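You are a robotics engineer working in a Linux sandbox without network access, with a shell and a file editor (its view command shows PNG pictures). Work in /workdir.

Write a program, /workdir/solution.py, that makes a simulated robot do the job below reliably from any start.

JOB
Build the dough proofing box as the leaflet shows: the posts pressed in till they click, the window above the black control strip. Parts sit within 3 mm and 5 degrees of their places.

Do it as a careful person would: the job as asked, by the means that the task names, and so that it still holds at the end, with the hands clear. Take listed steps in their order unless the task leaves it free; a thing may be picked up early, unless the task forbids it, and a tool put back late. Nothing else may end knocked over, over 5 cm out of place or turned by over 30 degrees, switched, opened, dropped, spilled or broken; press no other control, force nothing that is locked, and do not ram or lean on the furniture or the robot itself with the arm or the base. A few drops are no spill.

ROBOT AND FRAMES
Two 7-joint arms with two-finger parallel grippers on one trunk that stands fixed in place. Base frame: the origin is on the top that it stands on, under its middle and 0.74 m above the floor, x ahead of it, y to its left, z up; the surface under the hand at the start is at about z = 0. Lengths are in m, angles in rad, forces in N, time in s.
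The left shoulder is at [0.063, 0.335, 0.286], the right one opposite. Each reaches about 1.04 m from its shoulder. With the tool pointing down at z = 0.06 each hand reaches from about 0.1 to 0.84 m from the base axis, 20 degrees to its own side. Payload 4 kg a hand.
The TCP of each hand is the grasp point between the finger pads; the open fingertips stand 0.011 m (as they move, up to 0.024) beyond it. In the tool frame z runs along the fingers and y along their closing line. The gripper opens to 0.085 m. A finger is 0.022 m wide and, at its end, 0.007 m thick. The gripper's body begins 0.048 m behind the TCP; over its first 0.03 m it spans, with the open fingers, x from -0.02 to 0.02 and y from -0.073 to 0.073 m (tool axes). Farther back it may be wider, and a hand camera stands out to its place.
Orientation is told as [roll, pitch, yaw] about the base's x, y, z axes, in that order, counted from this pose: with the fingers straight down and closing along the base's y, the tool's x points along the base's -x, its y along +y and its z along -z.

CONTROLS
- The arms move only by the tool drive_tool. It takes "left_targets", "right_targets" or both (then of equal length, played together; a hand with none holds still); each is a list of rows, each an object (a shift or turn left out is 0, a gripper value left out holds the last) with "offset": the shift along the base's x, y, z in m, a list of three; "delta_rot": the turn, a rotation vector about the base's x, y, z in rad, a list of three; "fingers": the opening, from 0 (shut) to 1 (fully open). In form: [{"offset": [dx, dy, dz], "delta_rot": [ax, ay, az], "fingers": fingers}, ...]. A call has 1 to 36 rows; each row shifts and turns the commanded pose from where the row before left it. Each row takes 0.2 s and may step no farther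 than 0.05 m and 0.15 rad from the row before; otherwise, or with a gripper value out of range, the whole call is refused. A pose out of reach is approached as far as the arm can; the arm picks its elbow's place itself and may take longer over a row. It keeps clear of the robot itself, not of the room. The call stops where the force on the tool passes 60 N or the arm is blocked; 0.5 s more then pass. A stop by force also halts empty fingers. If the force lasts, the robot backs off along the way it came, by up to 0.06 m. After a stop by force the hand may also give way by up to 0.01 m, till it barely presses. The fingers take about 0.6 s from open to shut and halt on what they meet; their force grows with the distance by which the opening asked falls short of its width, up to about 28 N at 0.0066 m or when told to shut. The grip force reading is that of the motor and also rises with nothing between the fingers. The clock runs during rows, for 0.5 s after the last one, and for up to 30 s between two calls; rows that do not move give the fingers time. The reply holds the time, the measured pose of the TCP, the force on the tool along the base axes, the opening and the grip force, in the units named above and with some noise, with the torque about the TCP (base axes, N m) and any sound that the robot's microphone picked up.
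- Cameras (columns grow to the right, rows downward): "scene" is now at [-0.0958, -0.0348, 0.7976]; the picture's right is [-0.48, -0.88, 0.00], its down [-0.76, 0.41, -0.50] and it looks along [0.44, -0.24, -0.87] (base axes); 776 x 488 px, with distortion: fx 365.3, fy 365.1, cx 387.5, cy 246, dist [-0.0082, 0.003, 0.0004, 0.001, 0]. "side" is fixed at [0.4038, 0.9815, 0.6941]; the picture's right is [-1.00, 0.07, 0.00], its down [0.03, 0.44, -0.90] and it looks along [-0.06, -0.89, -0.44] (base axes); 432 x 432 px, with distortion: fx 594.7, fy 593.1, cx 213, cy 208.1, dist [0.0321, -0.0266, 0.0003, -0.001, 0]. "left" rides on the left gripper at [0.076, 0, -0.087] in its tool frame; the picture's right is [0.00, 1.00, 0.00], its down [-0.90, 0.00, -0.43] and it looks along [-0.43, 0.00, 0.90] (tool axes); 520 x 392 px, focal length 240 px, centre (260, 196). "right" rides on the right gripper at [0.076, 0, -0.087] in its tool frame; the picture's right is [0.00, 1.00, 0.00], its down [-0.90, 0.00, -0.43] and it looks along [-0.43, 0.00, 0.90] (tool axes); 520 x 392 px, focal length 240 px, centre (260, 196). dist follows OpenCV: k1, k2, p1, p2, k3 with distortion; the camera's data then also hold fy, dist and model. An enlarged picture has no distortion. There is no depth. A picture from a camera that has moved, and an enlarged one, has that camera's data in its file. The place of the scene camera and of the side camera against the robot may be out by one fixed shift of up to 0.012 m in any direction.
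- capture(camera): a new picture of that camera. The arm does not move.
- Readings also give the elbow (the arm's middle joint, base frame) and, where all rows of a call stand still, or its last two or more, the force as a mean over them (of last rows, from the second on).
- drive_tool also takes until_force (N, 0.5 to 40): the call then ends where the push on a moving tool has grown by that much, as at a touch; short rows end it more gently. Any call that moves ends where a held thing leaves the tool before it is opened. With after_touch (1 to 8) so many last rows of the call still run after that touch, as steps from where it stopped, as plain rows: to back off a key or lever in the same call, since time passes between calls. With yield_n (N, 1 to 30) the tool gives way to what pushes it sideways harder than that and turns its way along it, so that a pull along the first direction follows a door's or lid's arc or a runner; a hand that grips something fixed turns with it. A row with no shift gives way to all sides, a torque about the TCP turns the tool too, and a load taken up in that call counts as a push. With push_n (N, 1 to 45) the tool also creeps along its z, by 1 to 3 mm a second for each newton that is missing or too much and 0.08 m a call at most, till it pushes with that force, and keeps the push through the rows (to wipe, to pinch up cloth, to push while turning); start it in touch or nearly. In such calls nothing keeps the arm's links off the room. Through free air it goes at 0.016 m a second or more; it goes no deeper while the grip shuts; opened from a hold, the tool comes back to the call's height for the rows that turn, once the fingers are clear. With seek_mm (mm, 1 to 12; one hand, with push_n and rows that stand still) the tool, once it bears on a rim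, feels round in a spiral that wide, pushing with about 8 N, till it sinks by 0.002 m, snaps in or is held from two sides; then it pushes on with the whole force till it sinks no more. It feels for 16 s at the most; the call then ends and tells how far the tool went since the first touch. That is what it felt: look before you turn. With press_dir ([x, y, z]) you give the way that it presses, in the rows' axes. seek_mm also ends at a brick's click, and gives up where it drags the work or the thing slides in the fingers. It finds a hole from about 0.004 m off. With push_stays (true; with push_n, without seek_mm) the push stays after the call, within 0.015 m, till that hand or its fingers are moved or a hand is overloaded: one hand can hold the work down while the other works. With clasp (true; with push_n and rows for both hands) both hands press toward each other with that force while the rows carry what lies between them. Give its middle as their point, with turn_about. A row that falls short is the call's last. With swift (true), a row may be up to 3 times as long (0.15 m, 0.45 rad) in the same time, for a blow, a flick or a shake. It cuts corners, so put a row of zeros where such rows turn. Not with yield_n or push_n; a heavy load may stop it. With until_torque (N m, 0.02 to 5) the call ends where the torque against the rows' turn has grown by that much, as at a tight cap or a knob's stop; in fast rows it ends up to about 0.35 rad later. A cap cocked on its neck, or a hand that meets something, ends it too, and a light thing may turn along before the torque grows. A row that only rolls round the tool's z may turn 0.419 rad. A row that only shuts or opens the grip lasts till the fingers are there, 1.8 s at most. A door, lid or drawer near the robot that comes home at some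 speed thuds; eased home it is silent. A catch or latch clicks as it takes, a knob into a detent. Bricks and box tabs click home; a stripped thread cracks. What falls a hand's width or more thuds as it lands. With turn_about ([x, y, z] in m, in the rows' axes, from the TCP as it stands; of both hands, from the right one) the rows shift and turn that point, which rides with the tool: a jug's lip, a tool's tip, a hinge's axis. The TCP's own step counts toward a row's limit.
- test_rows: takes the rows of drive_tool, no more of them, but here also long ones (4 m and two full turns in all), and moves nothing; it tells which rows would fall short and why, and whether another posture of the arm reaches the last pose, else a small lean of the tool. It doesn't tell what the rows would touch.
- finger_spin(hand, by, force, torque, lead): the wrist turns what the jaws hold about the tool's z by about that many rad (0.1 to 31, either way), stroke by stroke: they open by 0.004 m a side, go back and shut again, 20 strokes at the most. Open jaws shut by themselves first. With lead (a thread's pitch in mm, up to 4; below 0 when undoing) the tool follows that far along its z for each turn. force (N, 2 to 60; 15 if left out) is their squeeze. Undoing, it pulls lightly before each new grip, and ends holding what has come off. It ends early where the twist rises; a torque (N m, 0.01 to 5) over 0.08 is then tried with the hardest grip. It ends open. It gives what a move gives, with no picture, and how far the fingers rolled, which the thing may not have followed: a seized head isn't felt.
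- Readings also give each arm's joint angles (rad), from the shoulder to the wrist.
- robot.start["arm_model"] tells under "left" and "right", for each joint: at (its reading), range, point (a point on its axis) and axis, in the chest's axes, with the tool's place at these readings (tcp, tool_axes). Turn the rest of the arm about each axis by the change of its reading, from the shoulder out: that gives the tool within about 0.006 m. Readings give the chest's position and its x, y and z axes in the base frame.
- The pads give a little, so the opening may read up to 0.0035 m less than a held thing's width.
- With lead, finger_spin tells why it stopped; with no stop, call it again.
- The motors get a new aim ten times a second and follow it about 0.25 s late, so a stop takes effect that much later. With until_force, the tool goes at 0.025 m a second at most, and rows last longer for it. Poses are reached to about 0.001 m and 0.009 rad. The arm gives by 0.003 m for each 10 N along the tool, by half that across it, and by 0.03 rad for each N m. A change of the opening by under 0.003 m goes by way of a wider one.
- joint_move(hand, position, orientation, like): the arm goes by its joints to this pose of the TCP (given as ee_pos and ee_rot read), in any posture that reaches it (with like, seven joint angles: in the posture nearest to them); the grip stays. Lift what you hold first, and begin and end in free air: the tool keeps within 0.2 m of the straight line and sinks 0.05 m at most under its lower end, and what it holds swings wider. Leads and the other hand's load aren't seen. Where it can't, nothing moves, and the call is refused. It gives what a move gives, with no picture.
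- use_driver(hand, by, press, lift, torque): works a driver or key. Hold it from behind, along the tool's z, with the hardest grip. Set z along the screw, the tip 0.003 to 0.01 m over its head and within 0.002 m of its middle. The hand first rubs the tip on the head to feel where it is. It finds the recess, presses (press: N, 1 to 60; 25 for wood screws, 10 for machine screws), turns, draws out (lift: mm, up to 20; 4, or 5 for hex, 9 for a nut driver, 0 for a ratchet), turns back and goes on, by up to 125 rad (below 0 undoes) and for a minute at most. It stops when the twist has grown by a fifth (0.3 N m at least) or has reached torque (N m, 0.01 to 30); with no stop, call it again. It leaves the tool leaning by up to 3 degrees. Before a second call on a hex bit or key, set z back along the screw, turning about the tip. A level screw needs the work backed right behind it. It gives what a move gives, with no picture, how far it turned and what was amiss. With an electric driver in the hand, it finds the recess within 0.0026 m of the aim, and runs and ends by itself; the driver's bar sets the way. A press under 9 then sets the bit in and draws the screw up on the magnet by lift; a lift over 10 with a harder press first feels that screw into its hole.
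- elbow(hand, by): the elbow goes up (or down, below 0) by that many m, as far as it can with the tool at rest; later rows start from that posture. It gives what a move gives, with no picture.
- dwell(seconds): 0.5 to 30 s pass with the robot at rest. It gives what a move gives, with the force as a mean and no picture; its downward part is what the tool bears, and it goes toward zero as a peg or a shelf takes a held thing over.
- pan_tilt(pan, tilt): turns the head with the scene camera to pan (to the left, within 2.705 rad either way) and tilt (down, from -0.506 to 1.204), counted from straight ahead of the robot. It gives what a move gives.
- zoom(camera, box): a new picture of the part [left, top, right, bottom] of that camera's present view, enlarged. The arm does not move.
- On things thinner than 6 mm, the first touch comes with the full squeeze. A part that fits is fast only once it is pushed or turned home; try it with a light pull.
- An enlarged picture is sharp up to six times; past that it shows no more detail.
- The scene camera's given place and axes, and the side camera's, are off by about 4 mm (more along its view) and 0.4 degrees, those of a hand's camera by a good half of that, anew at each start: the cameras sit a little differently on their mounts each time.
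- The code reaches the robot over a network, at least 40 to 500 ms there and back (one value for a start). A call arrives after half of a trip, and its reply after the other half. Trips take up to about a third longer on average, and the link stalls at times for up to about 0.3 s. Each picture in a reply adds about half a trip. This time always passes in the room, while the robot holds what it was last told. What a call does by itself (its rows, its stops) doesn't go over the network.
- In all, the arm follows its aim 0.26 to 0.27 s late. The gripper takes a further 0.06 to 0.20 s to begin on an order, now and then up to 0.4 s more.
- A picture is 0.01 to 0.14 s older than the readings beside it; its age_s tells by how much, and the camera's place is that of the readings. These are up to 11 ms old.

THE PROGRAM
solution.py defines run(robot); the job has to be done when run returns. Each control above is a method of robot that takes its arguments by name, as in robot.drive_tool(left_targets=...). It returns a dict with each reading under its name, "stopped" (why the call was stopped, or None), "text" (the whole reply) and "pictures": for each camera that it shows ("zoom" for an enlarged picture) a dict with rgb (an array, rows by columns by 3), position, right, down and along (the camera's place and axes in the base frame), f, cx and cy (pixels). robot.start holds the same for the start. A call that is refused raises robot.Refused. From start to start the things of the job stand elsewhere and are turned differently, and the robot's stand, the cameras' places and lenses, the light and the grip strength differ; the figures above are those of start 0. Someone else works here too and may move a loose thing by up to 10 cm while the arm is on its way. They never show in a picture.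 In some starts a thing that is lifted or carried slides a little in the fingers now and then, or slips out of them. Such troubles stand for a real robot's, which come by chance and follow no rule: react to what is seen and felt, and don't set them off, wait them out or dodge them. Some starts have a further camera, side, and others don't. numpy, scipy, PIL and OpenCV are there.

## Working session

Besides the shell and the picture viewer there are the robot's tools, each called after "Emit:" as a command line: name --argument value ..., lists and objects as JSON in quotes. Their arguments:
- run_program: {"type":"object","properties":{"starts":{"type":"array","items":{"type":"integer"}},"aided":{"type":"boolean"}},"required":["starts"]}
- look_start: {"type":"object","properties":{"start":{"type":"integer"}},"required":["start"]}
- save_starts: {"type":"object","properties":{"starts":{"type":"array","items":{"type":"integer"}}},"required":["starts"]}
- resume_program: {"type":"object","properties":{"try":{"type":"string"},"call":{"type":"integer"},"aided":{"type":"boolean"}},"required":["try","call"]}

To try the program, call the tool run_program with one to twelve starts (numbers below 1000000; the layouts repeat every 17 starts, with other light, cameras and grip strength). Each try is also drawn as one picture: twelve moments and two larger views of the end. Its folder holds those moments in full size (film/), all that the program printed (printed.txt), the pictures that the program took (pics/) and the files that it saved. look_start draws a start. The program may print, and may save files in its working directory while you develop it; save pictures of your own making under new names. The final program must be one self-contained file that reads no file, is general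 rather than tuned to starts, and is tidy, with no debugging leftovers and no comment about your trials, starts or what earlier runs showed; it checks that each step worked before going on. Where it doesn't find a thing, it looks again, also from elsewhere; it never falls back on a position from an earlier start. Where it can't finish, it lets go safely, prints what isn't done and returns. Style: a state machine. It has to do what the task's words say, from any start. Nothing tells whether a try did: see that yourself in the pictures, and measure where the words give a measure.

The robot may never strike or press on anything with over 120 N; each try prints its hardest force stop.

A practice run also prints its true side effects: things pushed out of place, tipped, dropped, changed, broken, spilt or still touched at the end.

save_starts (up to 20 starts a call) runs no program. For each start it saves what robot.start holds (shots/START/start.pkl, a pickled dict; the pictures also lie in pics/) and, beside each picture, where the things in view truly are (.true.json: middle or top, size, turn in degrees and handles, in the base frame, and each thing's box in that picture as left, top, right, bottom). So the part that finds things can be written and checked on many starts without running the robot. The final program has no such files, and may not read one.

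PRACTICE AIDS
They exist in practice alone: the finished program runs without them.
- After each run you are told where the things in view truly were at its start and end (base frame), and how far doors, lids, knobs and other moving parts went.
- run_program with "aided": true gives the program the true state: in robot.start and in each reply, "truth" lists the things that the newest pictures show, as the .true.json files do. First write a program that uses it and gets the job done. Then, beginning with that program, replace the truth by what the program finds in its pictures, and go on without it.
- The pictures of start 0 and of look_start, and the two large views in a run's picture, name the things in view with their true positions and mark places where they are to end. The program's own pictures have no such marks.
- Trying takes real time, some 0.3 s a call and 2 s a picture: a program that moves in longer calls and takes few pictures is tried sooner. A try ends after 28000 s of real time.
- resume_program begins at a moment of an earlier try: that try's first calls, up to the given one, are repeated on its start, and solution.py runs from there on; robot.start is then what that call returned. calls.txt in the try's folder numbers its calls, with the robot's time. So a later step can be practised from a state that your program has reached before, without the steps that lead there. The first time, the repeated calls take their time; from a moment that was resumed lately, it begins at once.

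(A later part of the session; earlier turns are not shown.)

```bash
cd /workdir && cat src/4_arm.py
```

```text
# ---------------------------------------------------------------- the robot's shape

TOOL_TO_HAND = np.diag([1.0, -1.0, -1.0])
FULL_OPENING = 0.085
CAMERA = np.array([0.0757, 0, 0.087])
MAST = [Box(frame(0.02, 0, 0.05), np.array([0.07, 0.045, 0.06])),
        Box(frame(-0.06, 0, 0.45, 0, -0.15), np.array([0.05, 0.035, 0.4]))]


def hand_boxes(pose, opening):
    """The gripper's fingers, links and palm, and its camera last."""
    boxes = []
    for side in both(1):
        pad = side * (opening / 2 + 0.005)
        boxes.append(Box(pose @ frame(0, pad, 0.002), np.array([0.012, 0.006, 0.026])))
        boxes.append(Box(pose @ frame(0, pad + side * 0.008, 0.03), np.array([0.021, 0.012, 0.022])))
        boxes.append(Box(pose @ frame(0, side * (opening / 4 + 0.036), 0.055), np.array([0.021, 0.022, 0.028])))
    boxes.append(Box(pose @ frame(0, 0, 0.1), np.array([0.033, 0.045, 0.042])))
    boxes.append(Box(pose @ frame(0.07, 0, 0.12), np.array([0.04, 0.045, 0.05])))
    return boxes


class Chain:
    """An arm's kinematics, for many sets of joint angles at once."""

    def __init__(self, model, chest):
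        self.rest = np.array(model["at"])
        self.range = np.array(model["range"])
        self.axes = unit(np.array(model["axis"]) @ chest[:3, :3].T)
        self.points = apply(chest, model["point"])
        self.hand = np.eye(4)
        self.hand[:3, :3] = Rotation.from_matrix(np.array(model["tool_axes"]).T).as_matrix() @ TOOL_TO_HAND
        self.hand[:3, 3] = model["tcp"]
        self.hand = chest @ self.hand
        self.cross = np.cross(np.eye(3), self.axes[:, None])

    def forward(self, angles):
        """The hand's poses, and a point and the axis of each joint."""
        pose = np.tile(np.eye(4), (len(angles), 1, 1))
        points, axes = [], []
        for change, point, axis, cross in zip((angles - self.rest).T[:, :, None, None], self.points, self.axes, self.cross):
            points.append(pose[:, :3, :3] @ point + pose[:, :3, 3])
            axes.append(pose[:, :3, :3] @ axis)
            joint = np.tile(np.eye(4), (len(angles), 1, 1))
            joint[:, :3, :3] += np.sin(change) * cross + (1 - np.cos(change)) * (cross @ cross)
            joint[:, :3, 3] = point - joint[:, :3, :3] @ point
            pose = pose @ joint
        return pose @ self.hand, np.stack(points, 1), np.stack(axes, 1)

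    def follow(self, angles, paths, swivel=True):
        """Follows paths of stations with the least joint motion, as the arm's own control does.

        Gives the joint angles and the joints' points along each path, and its worst miss.
        """
        targets = posed(paths)
        angles = np.broadcast_to(angles, (len(paths), 7))
        hand, points, axes = self.forward(angles)
        trail, worst = [], np.zeros(len(paths))

        def error(target):
            turn = np.cross(hand[:, :3, :3], target[:, :3, :3], axis=1).sum(2) / 2
            return np.concatenate([target[:, :3, 3] - hand[:, :3, 3], turn], 1)

        for target in np.moveaxis(targets, 1, 0):
            for _ in range(2):
                jacobian = np.concatenate([np.cross(axes, hand[:, None, :3, 3] - points), axes], 2)
                jacobian[:, 2] *= swivel
                normal = jacobian.transpose(0, 2, 1) @ jacobian + 1e-4 * np.eye(6)
                change = (jacobian @ np.linalg.solve(normal, error(target)[..., None]))[..., 0]
                angles = np.clip(angles + np.clip(change, -0.5, 0.5), *self.range.T)
                hand, points, axes = self.forward(angles)
            worst = np.maximum(worst, np.linalg.norm(error(target) * [1, 1, 1, 0.2, 0.2, 0.2], axis=1))
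            trail.append((angles, points))
        return *(np.stack(values, 1) for values in zip(*trail)), worst

    def upright(self, stations):
        """The joint angles that reach each station with the elbow straight up and the wrist least twisted."""
        azimuth = np.arctan2(*(stations[:, :2] - self.points[0, :2]).T[::-1])
        angles = np.tile([0, 0.3, 0, 1.7, 0, np.pi - 2, 0], (len(stations), 1))
        angles[:, 0] = azimuth * np.sign(self.axes[0, 2])
        start, end = station(self.forward(angles)[0]), stations.copy()
        end[:, 3] = start[:, 3] + wrap(end[:, 3] - start[:, 3])
        return self.follow(angles, between(start, end, 12), swivel=False)[0][:, -1]

    def strain(self, angles):
        """A cost that grows as joints near their limits, or the wrist straightens, along each path."""
        low = (angles - np.maximum(self.range[:, 0], [-9, -9, -9, -9, -9, 0.15, -9])) / [0.5, 0.3, 0.5, 0.55, 0.5, 0.3, 0.5]
        high = (self.range[:, 1] - angles) / [0.5, 0.3, 0.5, 0.17, 0.5, 0.3, 0.5]
        room = np.minimum(low, high).min(1)
        return np.where(room.min(1) < 0.15, np.inf, 5 * (np.maximum(1 - room, 0) ** 2).sum(1))

    def boxes(self, angles):
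        """The column, upper arm, forearm and wrist."""
        hand, points, _ = (value[0] for value in self.forward(np.array([angles])))
        ends = [points[0] * [1, 1, 0], points[1], points[3], points[5], apply(hand, [0, 0, 0.17])]
        return [rod(start, end, 0.05) for start, end in zip(ends, ends[1:])]


# Balls (x, y, z, radius) that enclose a hand, in its frame: behind the fingers, and roughly as a whole.
PALM_BALLS = np.array([(0, 0, 0.072, 0.024), (0, 0, 0.1, 0.045), (0.085, 0, 0.1, 0.03), (0, 0, 0.165, 0.047),
                       (0.05, -0.022, 0.155, 0.028), (0.05, 0.022, 0.155, 0.028), (0, 0, 0.24, 0.048)])
HAND_BALLS = np.concatenate([grid(0, both(0.035), -0.003, 0.018), grid(0, both(0.047), 0.05, 0.028), PALM_BALLS[1:]])


def finger_length(opening):
    """How far the fingertips stand beyond the TCP."""
    return 0.024 - 0.013 * (opening / FULL_OPENING) ** 2


def hand_balls(opening):
    """Balls that closely enclose a hand whose fingers stand this far apart."""
    pad, tip = opening / 2, -finger_length(opening)
    return np.concatenate([grid(spread(0.0075, 3), both(pad + 0.0037), (tip + 0.0037, tip + 0.011), 0.0037),
                           grid(both(0.005), both(pad + 0.007), (tip + 0.02, tip + 0.032), 0.007),
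                           grid(both(0.008), both(pad + 0.013), tip + 0.05, 0.013),
                           grid(both(0.005), both(pad + 0.024), tip + 0.058, 0.008),
                           grid(0, both(pad / 2 + 0.031), 0.06, 0.022),
                           grid(0, both(pad / 6 + 0.051), pad / 2 + 0.07, 0.013), PALM_BALLS])


ROW_STEP, ROW_TURN, MOST_ROWS = 0.044, 0.14, 36
LIFTS = (0, 0.025, 0.05, 0.09, 0.13, 0.17, 0.22)
# Ever wider ways to try: how far they bulge out, how far they first step aside, and the penalty up to which one will do.
DETOURS = (((0,), (0,), 2), ((-0.24, -0.16, -0.08, 0.08, 0.16), (0,), np.inf), ((-0.12, 0, 0.12), spread(0.16, 5), np.inf))


class Trouble(Exception):
    """A step can't be carried out."""


class Dropped(Trouble):
    """The part has left the fingers."""


class NoWay(Trouble):
    """An arm can't get to where it should go."""


class Stuck(Trouble):
    """The job can't go on."""


def rows_needed(start, end):
    """How many full rows lie between two stations."""
    change = end - start
    turn = np.abs(change[..., 3]) + np.linalg.norm(change[..., 4:], axis=-1)
    return np.maximum(np.linalg.norm(change[..., :3], axis=-1) / ROW_STEP, turn / ROW_TURN)


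def between(start, end, count):
    """Evenly spaced stations after each start, up to its end."""
    return start[..., None, :] + (end - start)[..., None, :] * np.linspace(0, 1, count + 1)[1:, None]


def eased(leg, pace):
    """Stations along a leg, one a row, that speed up from its start and slow down to its end."""
    marks = np.concatenate([[0], np.cumsum(rows_needed(leg[:-1], leg[1:]))]) / pace
    count = int(np.ceil(marks[-1] + 2)) if marks[-1] > 0.6 else 1
    speed = np.minimum(np.minimum(np.arange(1, count + 1), np.arange(count, 0, -1)) / 3, 1)
    return np.column_stack([np.interp(np.cumsum(speed) / speed.sum() * marks[-1], marks, column) for column in leg.T])


class Link:
    """The robot's controls, its latest readings, and whether it has heard a part click home."""

    def __init__(self, robot):
        self.robot, self.readings, self.clicked = robot, robot.start, False

    def call(self, control, **arguments):
        try:
            reply = getattr(self.robot, control)(**arguments)
        except self.robot.Refused as refusal:
            raise Trouble(f"{control} was refused: {refusal}") from refusal
        if "left_ee_pos" in reply:
            self.readings = reply
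        self.clicked |= "snap" in str(reply.get("heard"))
        return reply


class Arm:
    """One arm: its readings, the cost of its postures and its moves. A station is (x, y, z, yaw, pitch, roll)."""

    def __init__(self, link, side):
        self.link, self.side, self.other = link, side, None
        self.outward = 1 if side == "left" else -1
        chest = np.eye(4)
        chest[:3] = np.column_stack([*link.readings["chest axes"], link.readings["chest position"]])
        self.chain = Chain(link.readings["arm_model"][side], chest)
        self.shoulder = self.chain.points[0, :2]

    def reading(self, name):
        return self.link.readings[f"{self.side}_{name}"]

    @property
    def pose(self):
        turn = Rotation.from_euler("xyz", self.reading("ee_rot")).as_rotvec()
        return rigid(self.reading("ee_pos"), turn) @ frame(yaw=np.pi)

    @property
    def angles(self):
        return np.array(self.reading("joint angles"))

    def links(self):
        return self.chain.boxes(self.angles)

    def gripper(self):
        return hand_boxes(self.pose, self.reading("opening"))

    def body(self):
        """The arm and its hand, with the margin that the robot keeps between its arms."""
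        return [padded(box, 0.017) for box in self.links() + self.gripper()[-4:]]

    def body_at(self, pose):
        """The arm and its shut hand, as they would stand at this pose."""
        return self.chain.boxes(self.chain.upright(station(pose)[None])[0]) + hand_boxes(pose, 0)[-4:]

    def clearance(self, paths, joints, boxes, balls=HAND_BALLS):
        """How close the forearm, and the balls that ride on the hand, come to the boxes along each path."""
        elbow, wrist = joints[:, :, 3:4], joints[:, :, 5:6]
        forearm = elbow + (wrist - elbow) * np.linspace(0, 1, 4)[:, None]
        centres = np.concatenate([apply(posed(paths), balls[:, :3]), forearm], 2).reshape(len(paths), -1, 3)
        radii = np.tile(np.concatenate([balls[:, 3], [0.06, 0.05, 0.05, 0.055]]), paths.shape[1])
        return np.min([(distance(box, centres) - radii).min(1) for box in boxes], 0)

    def rate(self, stations, boxes, rise=0.0, things=()):
        """The cost of coming down on each station from that far above; infinite where the arm can't.

        Hand and forearm keep clear of the boxes, the forearm of the things too.
        """
        high = stations + [0, 0, rise, 0, 0, 0]
        paths = np.concatenate([high[:, None], between(high, stations, 4)], 1)
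        angles, joints, miss = self.chain.follow(self.chain.upright(high), paths)
        room = np.minimum(self.clearance(paths, joints, boxes),
                          self.clearance(paths[:, -1:], joints[:, -1:], [TABLE_TOP, *things], HAND_BALLS[:0]))
        cost = self.chain.strain(angles) + 6 * np.maximum(1 - room / 0.04, 0) ** 2 + 0.1 * angles[:, -1, 6] ** 2
        past_mast = np.maximum(angles[:, -1, 0] - 1.7, 0)
        return np.where((miss > 0.003) | (room < 0), np.inf, cost + 8 * past_mast)

    def relax(self, boxes):
        """Brings an elbow that has drifted to the side back up, if the joints' way there is clear."""
        goal = self.chain.upright(station(self.pose)[None])
        hands, joints, _ = self.chain.forward(between(self.angles, goal[0], 8))
        drifted = np.abs(self.angles - goal[0])[[2, 4]].max() > 0.45 and np.isfinite(self.chain.strain(goal[None])[0])
        if drifted and self.clearance(station(hands)[None], joints[None], boxes)[0] > 0.02:
            with contextlib.suppress(Trouble):
                self.link.call("joint_move", hand=self.side, position=self.reading("ee_pos"),
                               orientation=self.reading("ee_rot"), like=goal[0].tolist())

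    def sweeps(self, goal, lowest, bulges, sidesteps):
        """Ways to the goal, each as four legs: up, aside, round the shoulder and down."""
        start = station(self.pose)
        turn = wrap(goal[3] - start[3])
        turn, height, bulge, *aside = grid((turn, turn - np.copysign(2 * np.pi, turn)), lowest + np.array(LIFTS),
                                           bulges, sidesteps, sidesteps).T
        risen, first, over, last = (np.tile(end, (len(turn), 1)) for end in (start, start, goal, goal))
        first[:, :2] += np.transpose(aside)
        over[:, 3] = last[:, 3] = start[3] + turn
        for top in (risen, first, over):
            top[:, 2] = np.maximum(top[:, 2], height)
        sweep = between(first, over, 20)
        ends = [(top[:, :2] - self.shoulder) @ [1, 1j] for top in (first, over)]
        radius, azimuth = between(*[np.column_stack([np.abs(end), np.angle(end)]) for end in ends], 20).transpose(2, 0, 1)
        radius += bulge[:, None] * np.sin(np.linspace(0, np.pi, 21)[1:])
        sweep[..., :2] = self.shoulder + radius[..., None] * np.stack([np.cos(azimuth), np.sin(azimuth)], -1)
        return between(start, risen, 4), between(risen, first, len(sidesteps)), sweep, between(over, last, 4)

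    def route(self, goal, fixed, loose, load, lowest):
        """The legs of the best way to the goal that keeps clear of the fixed boxes and passes over the loose ones.

        A fixed box that the arm is too near already only has to be kept as far away as it is.
        """
        now = station(self.pose)[None, None], self.chain.forward(self.angles[None])[1][None]
        fixed = [padded(box, min(self.clearance(*now, [box])[0], 0)) for box in fixed]
        least_cost, best = np.inf, None
        for bulges, sidesteps, enough in DETOURS:
            legs = self.sweeps(goal, lowest, bulges, sidesteps)
            paths = np.concatenate(legs, 1)
            angles, joints, miss = self.chain.follow(self.angles, paths)
            level, balls = slice(3, -4), np.vstack([HAND_BALLS, load])
            room = np.minimum(self.clearance(paths, joints, fixed),
                              self.clearance(paths[:, level], joints[:, level], fixed + loose, balls))
            penalty = 40 * np.maximum(1 - room / 0.03, 0) ** 2 + 2 * np.minimum(self.chain.strain(angles), 20)
            penalty += 8 * np.maximum(np.abs(angles[:, -1, 2]) - 0.8, 0)
            cost = np.where((miss > 0.01) | (room < -0.01), np.inf,
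                            penalty + 2 * angles[:, -1, 6] ** 2 + rows_needed(paths[:, :-1], paths[:, 1:]).sum(1))
            index = np.argmin(cost)
            if cost[index] < least_cost:
                least_cost, best = cost[index], [leg[index] for leg in legs]
            if best and penalty[index] < enough:
                return best
        raise NoWay(f"the {self.side} arm has no clear way")

    def drive(self, legs, pace=1.0, fingers=None, **options):
        """Moves along legs of stations, counted from the measured pose. Gives why it stopped, or None."""
        poses, last = [self.pose], station(self.pose)
        for leg in legs:
            leg = np.vstack([last, leg])
            leg[:, 3] = np.unwrap(leg[:, 3])
            if rows_needed(leg[:-1], leg[1:]).sum() > 0.02 or len(legs) == 1:
                poses += list(posed(eased(leg, pace)))
                last = leg[-1]
        rows = [{"offset": (new[:3, 3] - old[:3, 3]).tolist(),
                 "delta_rot": Rotation.from_matrix(new[:3, :3] @ old[:3, :3].T).as_rotvec().tolist()}
                for old, new in zip(poses, poses[1:] + poses[-1:])]
        if fingers is not None:
            rows[0]["fingers"] = min(fingers / FULL_OPENING, 1.0)
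        for first in range(0, len(rows), MOST_ROWS):
            reply = self.link.call("drive_tool", **{f"{self.side}_targets": rows[first:first + MOST_ROWS]}, **options)
            if reply["stopped"]:
                return reply["stopped"]
        return None

    def move(self, pose, **options):
        return self.drive([station(pose)], **options)

    def settle(self, pose):
        """Takes out what the play in the joints has left between the hand and this pose."""
        for _ in range(3):
            shift, turn = gap(self.pose, pose)
            if (shift < 0.0004 and turn < 0.003) or self.move(pose):
                break

    def touch(self, shift, force):
        """Moves slowly by this shift at most, till the hand meets something. Tells whether it did."""
        return bool(self.move(frame(*shift) @ self.pose, pace=0.05, until_force=force))

    def load(self):
        """The mean force and the torque on the hand at rest."""
        self.link.call("dwell", seconds=0.5)
        return np.array([self.reading("mean force"), self.reading("torque")])

    def set_fingers(self, opening):
        self.link.call("drive_tool", **{f"{self.side}_targets": [{"fingers": min(opening / FULL_OPENING, 1.0)}]})
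```

```bash
cd /workdir && cat src/7_builder.py
```

```text
# ---------------------------------------------------------------- the state machine

LIGHT_TOUCH, FIRM_TOUCH = 3.0, 7.0
HOVER = 0.006
MOST_TRIES = 16
NUDGES = np.array([(0, 0), (0, 0), (1, 0), (-1, 0), (0, 1), (0, -1)]) * 0.002


class Builder:
    """Each state is a method that does one step, checks it and gives the next state."""

    def __init__(self, robot):
        self.link = Link(robot)
        self.arms = {side: Arm(self.link, side) for side in ("left", "right")}
        self.arms["left"].other, self.arms["right"].other = self.arms["right"], self.arms["left"]
        self.eyes = Eyes(self.link, self.arms)
        self.world = World(self.arms)
        self.planner = Planner(self.world, self.eyes)
        self.todo = list(self.world.parts)
        self.plan, self.place, self.aim = NO_PLAN, None, None
        self.tries = 0          # with this part
        self.fumbles = 0        # at taking it from where it fell
        self.setbacks = 0       # with this hold on it
        self.misses = 0         # at this seat
        self.nudge = np.zeros(2)
        self.unsure = False     # it was taken from where it fell, so it may sit askew or have shoved the base
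        self.home = False       # it was heard or felt to be on its seat

    def run(self, state):
        """Steps through the states. Whatever goes wrong in one leads to a recovery or to a safe end."""
        while state:
            try:
                state = state()
            except Exception as trouble:
                print(f"Trouble: {trouble}")
                if state in (self.give_up, self.finish):
                    state = self.finish if state == self.give_up else None
                elif isinstance(trouble, Stuck) or state == self.survey:
                    state = self.give_up
                else:
                    state = self.lost if isinstance(trouble, Dropped) else self.recover
        print("Not done: " + ", ".join(part.name for part in self.todo) if self.todo else "The proofing box is built.")

    @property
    def part(self):
        return self.todo[0]

    @property
    def arm(self):
        return self.arms.get(self.part.holder, self.plan.arm)

    def spend_try(self):
        self.tries += 1
        if self.tries > MOST_TRIES:
            raise Stuck(f"too many tries with the {self.part.name}")

    # ------------------------------------------------------------ moving

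    def travel(self, arm, goal, fingers=None, alone=True):
        """Takes a hand, and what it holds, to a pose by a clear way; if alone, once the other one is parked."""
        world = self.world
        if alone:
            self.make_way(arm)
        self.planner.parked.discard(arm.side)
        self.aim = (arm, goal)
        held = world.on(arm.side)
        load = beads([block(part.offset, part.kind.size) for part in held], 0.03) + [0, 0, 0, 0.01]
        lowest = 0.065 - (load[:, :3] @ goal[2, :3]).min() if held else 0.2
        fixed = world.room() + arm.links()[:1] + arm.other.body() + world.part_boxes(world.on(arm.other.side))
        loose = world.loose() + [TABLE_TOP]
        if not held:
            arm.relax(fixed + loose)
        stopped = arm.drive(arm.route(station(goal), fixed, loose, load, lowest), pace=0.8 if held else 1.0, fingers=fingers)
        if held:
            self.check_hold()
        if stopped or gap(arm.pose, goal)[0] > 0.015:
            raise NoWay(f"the {arm.side} arm didn't arrive ({stopped})")
        if not held:
            arm.relax(fixed + loose)

    def park(self, arm):
        if arm.side not in self.planner.parked:
            self.travel(arm, self.planner.parking(arm), alone=False)
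            self.planner.parked.add(arm.side)
            self.planner.at_rest[arm.side] = arm.body()

    def make_way(self, arm):
        """Parks the other arm; where this one is in its way, this one first."""
        try:
            self.park(arm.other)
        except Dropped:
            raise
        except Trouble:
            self.park(arm)
            self.park(arm.other)

    def holds(self, arm):
        """Whether the fingers stand as far apart as the part is thick."""
        width = self.part.kind.width
        return abs(arm.reading("opening") - width) < min(0.006, 0.6 * width)

    def check_hold(self):
        if not self.holds(self.arm):
            raise Dropped(f"the {self.part.name} has left the fingers")

    def close_on(self, arm, reach, askew=False):
        """Brings the open fingers around the part and shuts them. Backs off if they don't hold it."""
        target, ready = self.world.pose(self.part) @ reach, arm.pose
        self.aim = (arm, target)
        arm.move(target, until_force=FIRM_TOUCH)
        if gap(arm.pose, target)[0] < 0.004:
            arm.settle(target)
            arm.set_fingers(0)
            if self.holds(arm) or askew and PANEL_THICKNESS < arm.reading("opening") < 0.025:
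                return True
            arm.set_fingers(self.part.kind.gape)
        arm.move(ready, pace=0.5)
        self.planner.failed.append(self.aim)
        return False

    def take_over(self, arm, grip, target):
        """Notes that a hand holds the part. Its fingers centre the part, but leave any miss along them."""
        x, _, z, _, pitch, _ = station(inverse(arm.pose) @ target)
        self.world.where.pop(self.part.name, None)
        self.fumbles, self.setbacks, self.unsure = 0, 0, self.part.astray
        self.part.holder, self.part.offset, self.part.grip = arm.side, frame(x, 0, z, 0, pitch) @ inverse(grip), grip

    def draw_back(self, arm, rise):
        """Draws the fingers off what they were around, then lifts the hand."""
        clear = arm.pose @ frame(z=0.04)
        arm.drive([station(clear), station(raised(clear, rise))], pace=0.7)

    # ------------------------------------------------------------ looking

    def lookout_points(self, near):
        """Points all over the table, nearest to this one first."""
        points = apply(self.world.where["table"], grid((-0.55, -0.27), np.arange(0.25, 1.3, 0.33), 0))
        return sorted(points, key=lambda point: np.linalg.norm(point - near))

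    def lookouts(self, near):
        """Views of the table: by the head, then by the hands."""
        yield self.eyes.look("scene")
        for point in self.lookout_points(near):
            arm = self.planner.viewer(point, 0.46)
            cost, pose = self.planner.vantage(arm, point, 0.46)
            if np.isfinite(cost):
                with contextlib.suppress(NoWay):
                    self.travel(arm, pose)
                    yield self.eyes.look(arm.side)

    def find(self, things, near):
        """Searches the table for things that stand as they were set out. Gives those that it doesn't find."""
        for view in self.lookouts(near):
            things = [thing for thing in things if not self.world.find(thing, view)]
            if not things:
                break
        return things

    def look_around(self, arm, point, height, boxes=()):
        """Views of a point from several sides, enlarged on the boxes if any are given."""
        views = []
        for pose in self.planner.tour(arm, point, height):
            with contextlib.suppress(NoWay):
                self.travel(arm, pose, FULL_OPENING)
                self.link.call("dwell", seconds=0.5)
                views.append(self.eyes.look(arm.side, boxes))
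        return views

    def sees_base(self):
        """Looks at the base from above, and tells whether it is found near where it is thought to be."""
        point = self.world.where["base"][:3, 3]
        arm = self.planner.viewer(point, 0.42)
        self.travel(arm, self.planner.vantage(arm, point, 0.42)[1])
        return self.world.track("base", self.eyes.look(arm.side, self.world.boxes("base", 0.05)))

    def review_base(self):
        """Brings the base's pose up to date, wherever on the table it is now."""
        last = self.world.where["base"]
        if not self.sees_base() and (self.find(["base"], last[:3, 3]) or not self.sees_base()):
            self.world.where["base"] = last

    def calibrate_on(self, arm, thing):
        """Looks at a thing from several sides, to find both it and how this hand's camera sits on its mount."""
        world = self.world
        views = self.look_around(arm, world.where[thing][:3, 3] + [0, 0, BASE_TOP], 0.3, world.boxes(thing, 0.03))
        if len(views) < 4 or sum(world.track(thing, view) for view in views) < 3:
            return False
        if thing == "base" and not any([world.face_strip(view) for view in views]):
            return False

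        def mounted(values, view):
            view.remount(values[3:])
            return world.where[thing] @ frame(values[0], values[1], 0, values[2])

        result = fit(views, world.looks(thing)[3], mounted, [0.01, 0.01, 0.1] + [0.003] * 3 + [0.005] * 3,
                     (0.012, 0.008, 0.004, 0.002, 0.001), world.screens(thing))
        if result.support > 0.8:
            world.where[thing], self.eyes.mounts[arm.side] = result.pose, result.values[3:]
            self.eyes.calibrated.add(arm.side)
        return result.support > 0.8

    def measure_hold(self):
        """Looks how the part sits in the fingers, and tells whether it is seen there. A panel shows only its edge."""
        part = self.part
        boxes = [block(raised(self.world.pose(part), -drop), part.kind.size, 0.012) for drop in (0, 0.02)]
        return part.kind in PANELS or self.world.track_held(part, self.eyes.look(self.arm.side, boxes, close=True))

    def hand_at_seat(self):
        """The pose of the hand that puts the held part on its seat."""
        return self.world.where["base"] @ self.place @ frame(*self.nudge) @ inverse(self.part.offset)

    def height_over_seat(self):
        return self.world.pose(self.part)[2, 3] - self.place[2, 3]

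    # ------------------------------------------------------------ states: getting ready

    def survey(self):
        """Finds the walls, clears the head's view and finds every thing of the job."""
        if not any(self.world.find_room(view) for view in self.eyes.glances()):
            raise Stuck("can't make out the table")
        for arm in self.arms.values():
            self.park(arm)
        self.world.find_room(self.eyes.look("scene"))
        missing = self.find(["base", *STANDS, "lid", "rack", "pan"], apply(self.world.where["table"], (-0.5, 0.2, 0)))
        if missing:
            raise Stuck(f"can't find: {', '.join(missing)}")
        return self.calibrate

    def calibrate(self):
        """Calibrates each hand's camera on the base or, where it can't, on another thing."""
        for arm in self.arms.values():
            for thing in ("base", "lid", "post stand"):
                if arm.side not in self.eyes.calibrated:
                    self.calibrate_on(arm, thing)
        if not self.eyes.calibrated:
            raise Trouble("the base isn't where it was")
        return self.choose

    # ------------------------------------------------------------ states: taking a part

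    def choose(self):
        """Picks the way to get the next part into a hand. One that is hard to take where it lies is slid away first."""
        if not self.todo:
            return self.finish
        self.spend_try()
        part, doubt = self.part, 10 * self.fumbles
        self.fumbles += part.astray
        for leeway in LEEWAYS:
            self.world.leeway = leeway
            plan = self.planner.take(part, self.world.pose(part))
            self.plan = cheapest([plan._replace(cost=plan.cost + doubt)])
            if self.plan.cost > 30 and part.holder == part.name:
                self.plan = cheapest([self.plan, self.planner.drag(part)])
            if self.plan is not NO_PLAN:
                return {Fetch: self.approach, Scoop: self.scoop, Raising: self.back_up, Drag: self.drag}[type(self.plan)]
        raise Stuck(f"no arm can take the {part.name} to its seat")

    def approach(self):
        """Brings the open hand up to the part. One that stands as it was set out has to be seen there twice."""
        part, arm, world = self.part, self.arm, self.world
        kind, grip = part.kind, self.plan.reach
        if part.astray:
            self.travel(arm, world.pose(part) @ grip @ frame(z=BACK_OFF), kind.gape)
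            return self.grip
        proud = kind.size[2] - kind.grip_height
        self.travel(arm, raised(world.pose(part) @ grip, kind.look_height), kind.gape)
        for step, leeway, unseen in ((raised(grip, proud + 0.04), 0.035, self.search),
                                     (grip @ frame(z=proud + 0.032), 0.008, self.choose)):
            expected = world.pose(part)
            if not world.track(part.holder, self.eyes.look(arm.side, world.boxes(part.holder, 0.03))):
                return unseen
            effort = self.planner.effort(arm, part, world.pose(part) @ grip, grip_balls(kind), kind.rise)
            if np.isinf(effort) or np.greater(gap(world.pose(part), expected), (leeway, 7 * leeway)).any():
                return self.choose
            arm.move(world.pose(part) @ step)
        return self.grip

    def grip(self):
        """Shuts the fingers on the part."""
        part, arm = self.part, self.arm
        if not self.close_on(arm, self.plan.reach):
            return self.locate if part.astray or len(self.planner.failed) > 1 else self.choose
        self.take_over(arm, self.plan.grip, self.world.pose(part) @ self.plan.reach)
        return self.lift

    def lift(self):
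        """Lifts the part clear. A flat one that can't be made out in the fingers is put back, the first few times."""
        part, arm = self.part, self.arm
        arm.move(frame(*self.planner.way_up(arm, part)) @ arm.pose, pace=0.25)
        self.check_hold()
        return self.carry if part.kind.slender or self.measure_hold() or self.tries > 3 else self.let_go

    # ------------------------------------------------------------ states: seating a part

    def carry(self):
        """Takes the part over the seat that suits its grip best, unless the other hand does better."""
        part, arm = self.part, self.arm
        cost, index, _ = least(self.planner.seatings(arm, part, part.grip[None]))
        if part.kind.slender and cost > HAND_OVER:
            meeting = self.planner.meeting(part)
            if meeting.cost + HAND_OVER < cost:
                self.plan = meeting
                return self.hand_over
        if self.unsure:
            return self.inspect
        if np.isinf(cost):
            raise Trouble(f"the {arm.side} arm can't take the {part.name} to its seat")
        self.place, self.misses, self.nudge = self.world.free_seats(part)[index], 0, np.zeros(2)
        self.travel(arm, raised(self.hand_at_seat(), max(part.kind.entry + 0.034, 0.1) - self.place[2, 3]))
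        return self.align

    def inspect(self):
        """Looks where the base is, and shows both faces of a panel to the head to see how it sits in the fingers."""
        part, arm, world = self.part, self.arm, self.world
        self.unsure, slips = False, []
        self.review_base()
        for pose in self.planner.showing(arm, part) if part.kind in PANELS else ():
            self.travel(arm, pose)
            self.link.call("dwell", seconds=0.5)
            slips.append(world.slip_of(part, self.eyes.look("scene", world.part_boxes([part], 0.035))))
        slips = [slip for slip in slips if slip is not None]
        if len(slips) == 2 and np.less(np.ptp(slips, axis=0), (0.04, 0.007, 0.05)).all():
            along, up, turned = np.mean(slips, 0)   # the camera's own error to the side cancels
            part.offset = part.offset @ part.kind.centre @ frame(along, 0, up, 0, turned) @ inverse(part.kind.centre)
            part.grip = inverse(part.offset)
        return self.carry

    def align(self):
        """Looks at the base and at how the part sits in the fingers, and holds the part just over its seat."""
        part, arm, world = self.part, self.arm, self.world
        if part.kind is not LID:
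            result = world.measure("base", self.eyes.look(arm.side, world.boxes("base", 0.02)), doubt=0.001)
            if result.seen > 40 and result.support < 0.5 and not self.setbacks:
                raise Trouble("the base isn't where it was")
            if result.seen > 40 and result.support > 0.85:
                world.where["base"] = result.pose
        expected = part.offset
        self.measure_hold()
        if tilt(inverse(expected) @ part.offset) > 0.15:
            self.spend_try()
            return self.carry
        self.aim = (arm, self.hand_at_seat())
        hover = raised(self.hand_at_seat(), part.kind.entry + HOVER - self.place[2, 3])
        arm.move(raised(self.hand_at_seat(), self.height_over_seat()), pace=0.5)
        if not arm.move(hover, pace=0.1, until_force=LIGHT_TOUCH):
            arm.settle(hover)
        self.check_hold()
        return self.seat

    def seat(self):
        """Lowers the part by touch till it rests on its seat. A post that stops without a click feels its way in."""
        part, arm, target = self.part, self.arm, self.hand_at_seat()
        inside = max(part.kind.entry - 0.008 - self.place[2, 3], 0)
        stopped = arm.move(raised(target, inside), pace=0.025, until_force=part.kind.push)
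        for height in [*np.arange(inside - 0.03, 0.01, -0.03), -0.005]:
            stopped = stopped or arm.move(raised(target, height), pace=0.12 if height > 0 else 0.04,
                                          until_force=2 * part.kind.push)
        self.check_hold()
        if part.kind is POST and not self.link.clicked:
            self.link.call("drive_tool", **{f"{arm.side}_targets": [{}] * 2}, push_n=14, seek_mm=4, press_dir=[0, 0, -1])
            self.check_hold()
        elif part.kind is not POST and self.height_over_seat() > part.kind.slack:
            self.measure_hold()
        if self.link.clicked or self.height_over_seat() < part.kind.slack:
            return self.press if part.kind is POST else self.release
        return self.retry

    def press(self):
        """Presses a post home till it clicks. If the hand goes on under load, the fingers are sliding down it."""
        arm, sliding = self.arm, False
        for force in (15, 25, 38):
            if not self.link.clicked and not sliding:
                sliding = not arm.touch((0, 0, -0.006 - 0.0003 * force), force) and arm.reading("wrist_force")[2] > 12
        self.check_hold()
        return self.release if self.link.clicked else self.retry

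    def retry(self):
        """Lifts a part that didn't go in and shifts the aim: for a panel, away from the end that bears."""
        part, arm = self.part, self.arm
        self.misses += 1
        part.astray |= part.kind is POST
        pose, twist = self.world.pose(part), 0
        if part.kind in PANELS:
            before = arm.load()
            arm.move(raised(arm.pose, -0.0015))
            force, torque = arm.load() - before
            twist = (torque + np.cross((arm.pose - pose)[:3, 3], force)) @ pose[:3, 1]
            if pose[2, 3] > POST_TOP:
                part.offset = inverse(arm.pose) @ raised(self.world.pose(part), POST_TOP - pose[2, 3])
        arm.move(raised(arm.pose, part.kind.entry + 0.05 - self.world.pose(part)[2, 3]), pace=0.3)
        self.check_hold()
        if self.misses == len(NUDGES):
            raise Trouble(f"the {part.name} won't go in")
        if part.kind in PANELS and (pose[2, 3] < POST_TOP - 0.015 or self.misses == 2 and not self.setbacks):
            raise Trouble(f"the {part.name} may have turned in the fingers")
        self.nudge = self.nudge + [0.0017 * np.sign(twist), 0] if abs(twist) > 0.1 else NUDGES[self.misses]
        return self.align

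    def release(self):
        """Lets go of the seated part."""
        part, arm = self.part, self.arm
        arm.set_fingers(part.kind.gape)
        self.plan = self.plan._replace(arm=arm)
        part.holder, part.offset, self.home = "base", self.place, self.link.clicked
        return self.tamp if part.kind in PANELS else self.check

    def tamp(self):
        """Presses the shut fingers on a panel's top, to push it home and to feel that it stands at its height."""
        part, arm = self.part, self.arm
        arm.move(raised(arm.pose, 0.042), pace=0.5)
        arm.set_fingers(0)
        arm.touch((0, 0, -0.036), FIRM_TOUCH)
        self.home = abs(room_left(self.world.part_boxes([part]), hand_balls(0), arm.pose)) < 0.002
        return self.check

    def check(self):
        """Draws the hand away and looks at the base, and at the part unless that was heard or felt to be home."""
        part, world = self.part, self.world
        self.draw_back(self.arm, part.kind.look_height - 0.04)
        aimed_at = world.pose(part)
        view = self.eyes.look(self.arm.side, world.boxes("base", 0.02))
        if part.kind is not LID:
            world.track("base", view)
        seated = world.pose(part)
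        if part.kind.slender:
            return self.next_part if self.home and gap(aimed_at, seated)[0] < 0.006 else self.locate
        result = fit([view], part.kind.edges, lambda v, _: seated @ frame(*v), (0.003, 0.003, 0.0005, 0.03),
                     (0.005, 0.003), world.screens(part.name))
        seen = result.support > 0.65 and result.weakest > 0.3
        return self.next_part if seen and np.less(gap(result.pose, seated), (0.0025, 0.07)).all() else self.locate

    def next_part(self):
        self.todo.pop(0)
        self.tries, self.fumbles, self.planner.failed, self.link.clicked = 0, 0, [], False
        return self.choose

    # ------------------------------------------------------------ states: a part that has gone astray

    def lost(self):
        """Takes the hand that has lost its part up."""
        arm = self.arm
        self.world.set_loose(self.part, self.world.pose(self.part))
        arm.move(raised(arm.pose, max(0.3 - arm.pose[2, 3], 0)), fingers=self.part.kind.gape)
        return self.locate

    def locate(self):
        """Finds the part in whatever pose it lies: around where it last was, then all over the table."""
        part, world, planner = self.part, self.world, self.planner
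        last = world.pose(part)
        world.set_loose(part, last)
        near = (last @ part.kind.centre)[:3, 3] * [1, 1, 0]
        for point in [near, *self.lookout_points(near)]:
            views = self.look_around(planner.viewer(point, 0.37), point, 0.37)
            world.note_shove(views)
            for pose in world.spot(part, views) if len(views) > 2 else ():
                middle = (pose @ part.kind.centre)[:3, 3]
                height = max(0.35 - middle[2], 0.25)
                views = self.look_around(planner.viewer(middle, height), middle, height, [block(pose, part.kind.size, 0.02)])
                if len(views) > 1 and world.confirm(part, views, pose):
                    seat = world.seat_under(part)
                    if seat is None or part.kind is POST and not self.link.clicked:
                        world.note_slot(part)
                        return self.choose
                    del world.where[part.name]
                    part.holder, part.offset = "base", seat
                    return self.next_part
        raise Stuck(f"can't find the {part.name}")

    def drag(self):
        """Presses the shut fingers on the part and slides it over the table."""
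        arm, start = self.arm, self.plan.start
        self.travel(arm, raised(start, 0.03), 0)
        self.aim = (arm, start)
        if arm.touch((0, 0, -0.055), LIGHT_TOUCH):
            arm.move(frame(*self.plan.shift) @ arm.pose, pace=0.12, push_n=4, press_dir=[0, 0, -1])
            self.world.where[self.part.name] = frame(*(arm.pose - start)[:2, 3]) @ self.world.pose(self.part)
        self.fumbles = 0
        self.planner.failed.append(self.aim)
        arm.move(raised(arm.pose, 0.05))
        return self.locate

    def scoop(self):
        """Shuts the fingers askew on a panel's raised edge, and lifts that edge till the panel lies along them."""
        part, arm, reach = self.part, self.arm, self.plan.reach
        lying = self.world.pose(part)
        self.travel(arm, lying @ reach @ frame(z=BACK_OFF), part.kind.gape)
        if not self.close_on(arm, reach, askew=True):
            return self.locate
        self.take_over(arm, self.plan.grip, lying @ reach)
        sag = ((lying - self.world.pose(part)) @ part.kind.centre)[:3, 3]
        arm.move(frame(*2 * sag) @ arm.pose, pace=0.15)
        return self.lift

    def back_up(self):
        """Sets one hand's fingers on the table behind a flat panel, and with the other's pushes it against them."""
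        arm, stop, hinge = self.arm, self.arm.other, self.plan.hinge
        self.travel(stop, raised(self.plan.backstop, 0.02), 0)
        stop.touch((0, 0, -0.026), LIGHT_TOUCH)
        if stop.pose[2, 3] > self.plan.backstop[2, 3] + 0.003:
            self.planner.failed.append(self.aim)
            return self.locate
        stop.move(raised(stop.pose, -0.001))
        beside = hinge.lifter(0, 0, 0.008)
        self.travel(arm, raised(beside, 0.03), 0, alone=False)
        self.aim = (arm, beside)
        arm.settle(raised(beside, 0.007))
        if arm.touch((0, 0, -0.011), 2) and arm.pose[2, 3] < beside[2, 3] + 0.003:
            arm.settle(raised(arm.pose, 0.0008))
            if arm.touch(-0.04 * hinge.pose[:3, 1], 4):
                shift = frame(*(arm.pose - hinge.lifter(0, 0))[:3, 3])
                self.plan = self.plan._replace(hinge=hinge._replace(pose=shift @ hinge.pose))
                return self.tip_up
        return self.let_lie

    def tip_up(self):
        """Lifts the panel's edge in an arc, pressing it toward the fingers that stop it."""
        arm, hinge = self.arm, self.plan.hinge
        for last, step in zip(TIPPING, TIPPING[1:]):
            miss = (arm.pose - hinge.lifter(*last))[:3, 3]
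            if np.linalg.norm(miss) > 0.012:
                return self.let_lie
            arc = [station(frame(*miss) @ hinge.lifter(*angles)) for angles in between(last, step, 4)]
            toward = -(hinge.pose @ frame(roll=(last[0] + step[0]) / 2))[:3, 1]
            arm.drive([arc], pace=0.2, push_n=4, press_dir=toward.tolist(), push_stays=True)
        return self.catch

    def catch(self):
        """Opens the fingers, so that the tipped panel sinks between them, and grips it."""
        arm, target = self.arm, self.plan.hinge.catcher()
        arm.set_fingers(0.036)
        self.link.call("dwell", seconds=1)
        arm.move(target, pace=0.2)
        arm.set_fingers(0)
        if not self.holds(arm):
            return self.let_lie
        self.take_over(arm, self.plan.grip, target)
        return self.lift

    def let_lie(self):
        """Takes both hands off a panel that didn't come up."""
        self.planner.failed.append(self.aim)
        self.draw_back(self.arm, 0.02)
        self.park(self.arm)
        return self.locate

    def hand_over(self):
        """Passes the part to the other hand."""
        part, giver, plan = self.part, self.arm, self.plan
        self.spend_try()
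        self.travel(giver, plan.giver_pose)
        self.measure_hold()
        self.travel(plan.arm, self.world.pose(part) @ plan.reach @ frame(z=BACK_OFF), part.kind.gape, alone=False)
        self.check_hold()
        if self.close_on(plan.arm, plan.reach):
            self.take_over(plan.arm, plan.grip, self.world.pose(part) @ plan.reach)
            giver.set_fingers(part.kind.gape)
            giver.move(giver.pose @ frame(z=BACK_OFF), pace=0.5)
        self.check_hold()
        self.measure_hold()
        return self.carry

    def set_down(self):
        """Takes a part that is held badly to a clear place on the table."""
        self.travel(self.arm, raised(self.planner.clearing(self.arm, self.part), 0.05))
        return self.let_go

    def let_go(self):
        """Lowers the held part till it rests on something, and leaves it there."""
        part, arm = self.part, self.arm
        arm.touch((0, 0, -self.world.pose(part)[2, 3] - 0.01), FIRM_TOUCH)
        arm.set_fingers(part.kind.gape)
        self.world.set_loose(part, self.world.pose(part))
        self.draw_back(arm, 0.08)
        return self.locate

    # ------------------------------------------------------------ states: other troubles, and the end

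    def search(self):
        """Looks for a part, or its stand, that isn't where it was."""
        return self.locate if self.find([self.part.holder], self.world.pose(self.part)[:3, 3]) else self.choose

    def recover(self):
        """Looks at things afresh after a step that failed, and takes the step up again."""
        part = self.part
        self.spend_try()
        self.planner.failed.append(self.aim)
        if part.holder in self.arms:
            self.setbacks += 1
            return self.set_down if self.setbacks > (4 if part.kind in PANELS else 2) else self.inspect
        self.review_base()
        if part.astray or part.holder == "base":
            return self.locate
        return self.choose if self.eyes.calibrated else self.calibrate

    def give_up(self):
        """Sets down what a hand still holds."""
        if self.part.holder in self.arms:
            with contextlib.suppress(Trouble):
                self.set_down()
            self.let_go()
        return self.finish

    def finish(self):
        """Takes both hands away."""
        if "table" in self.world.where:
            self.make_way(self.arms["left"])
            self.park(self.arms["left"])


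def run(robot):
    builder = Builder(robot)
    builder.run(builder.survey)
```

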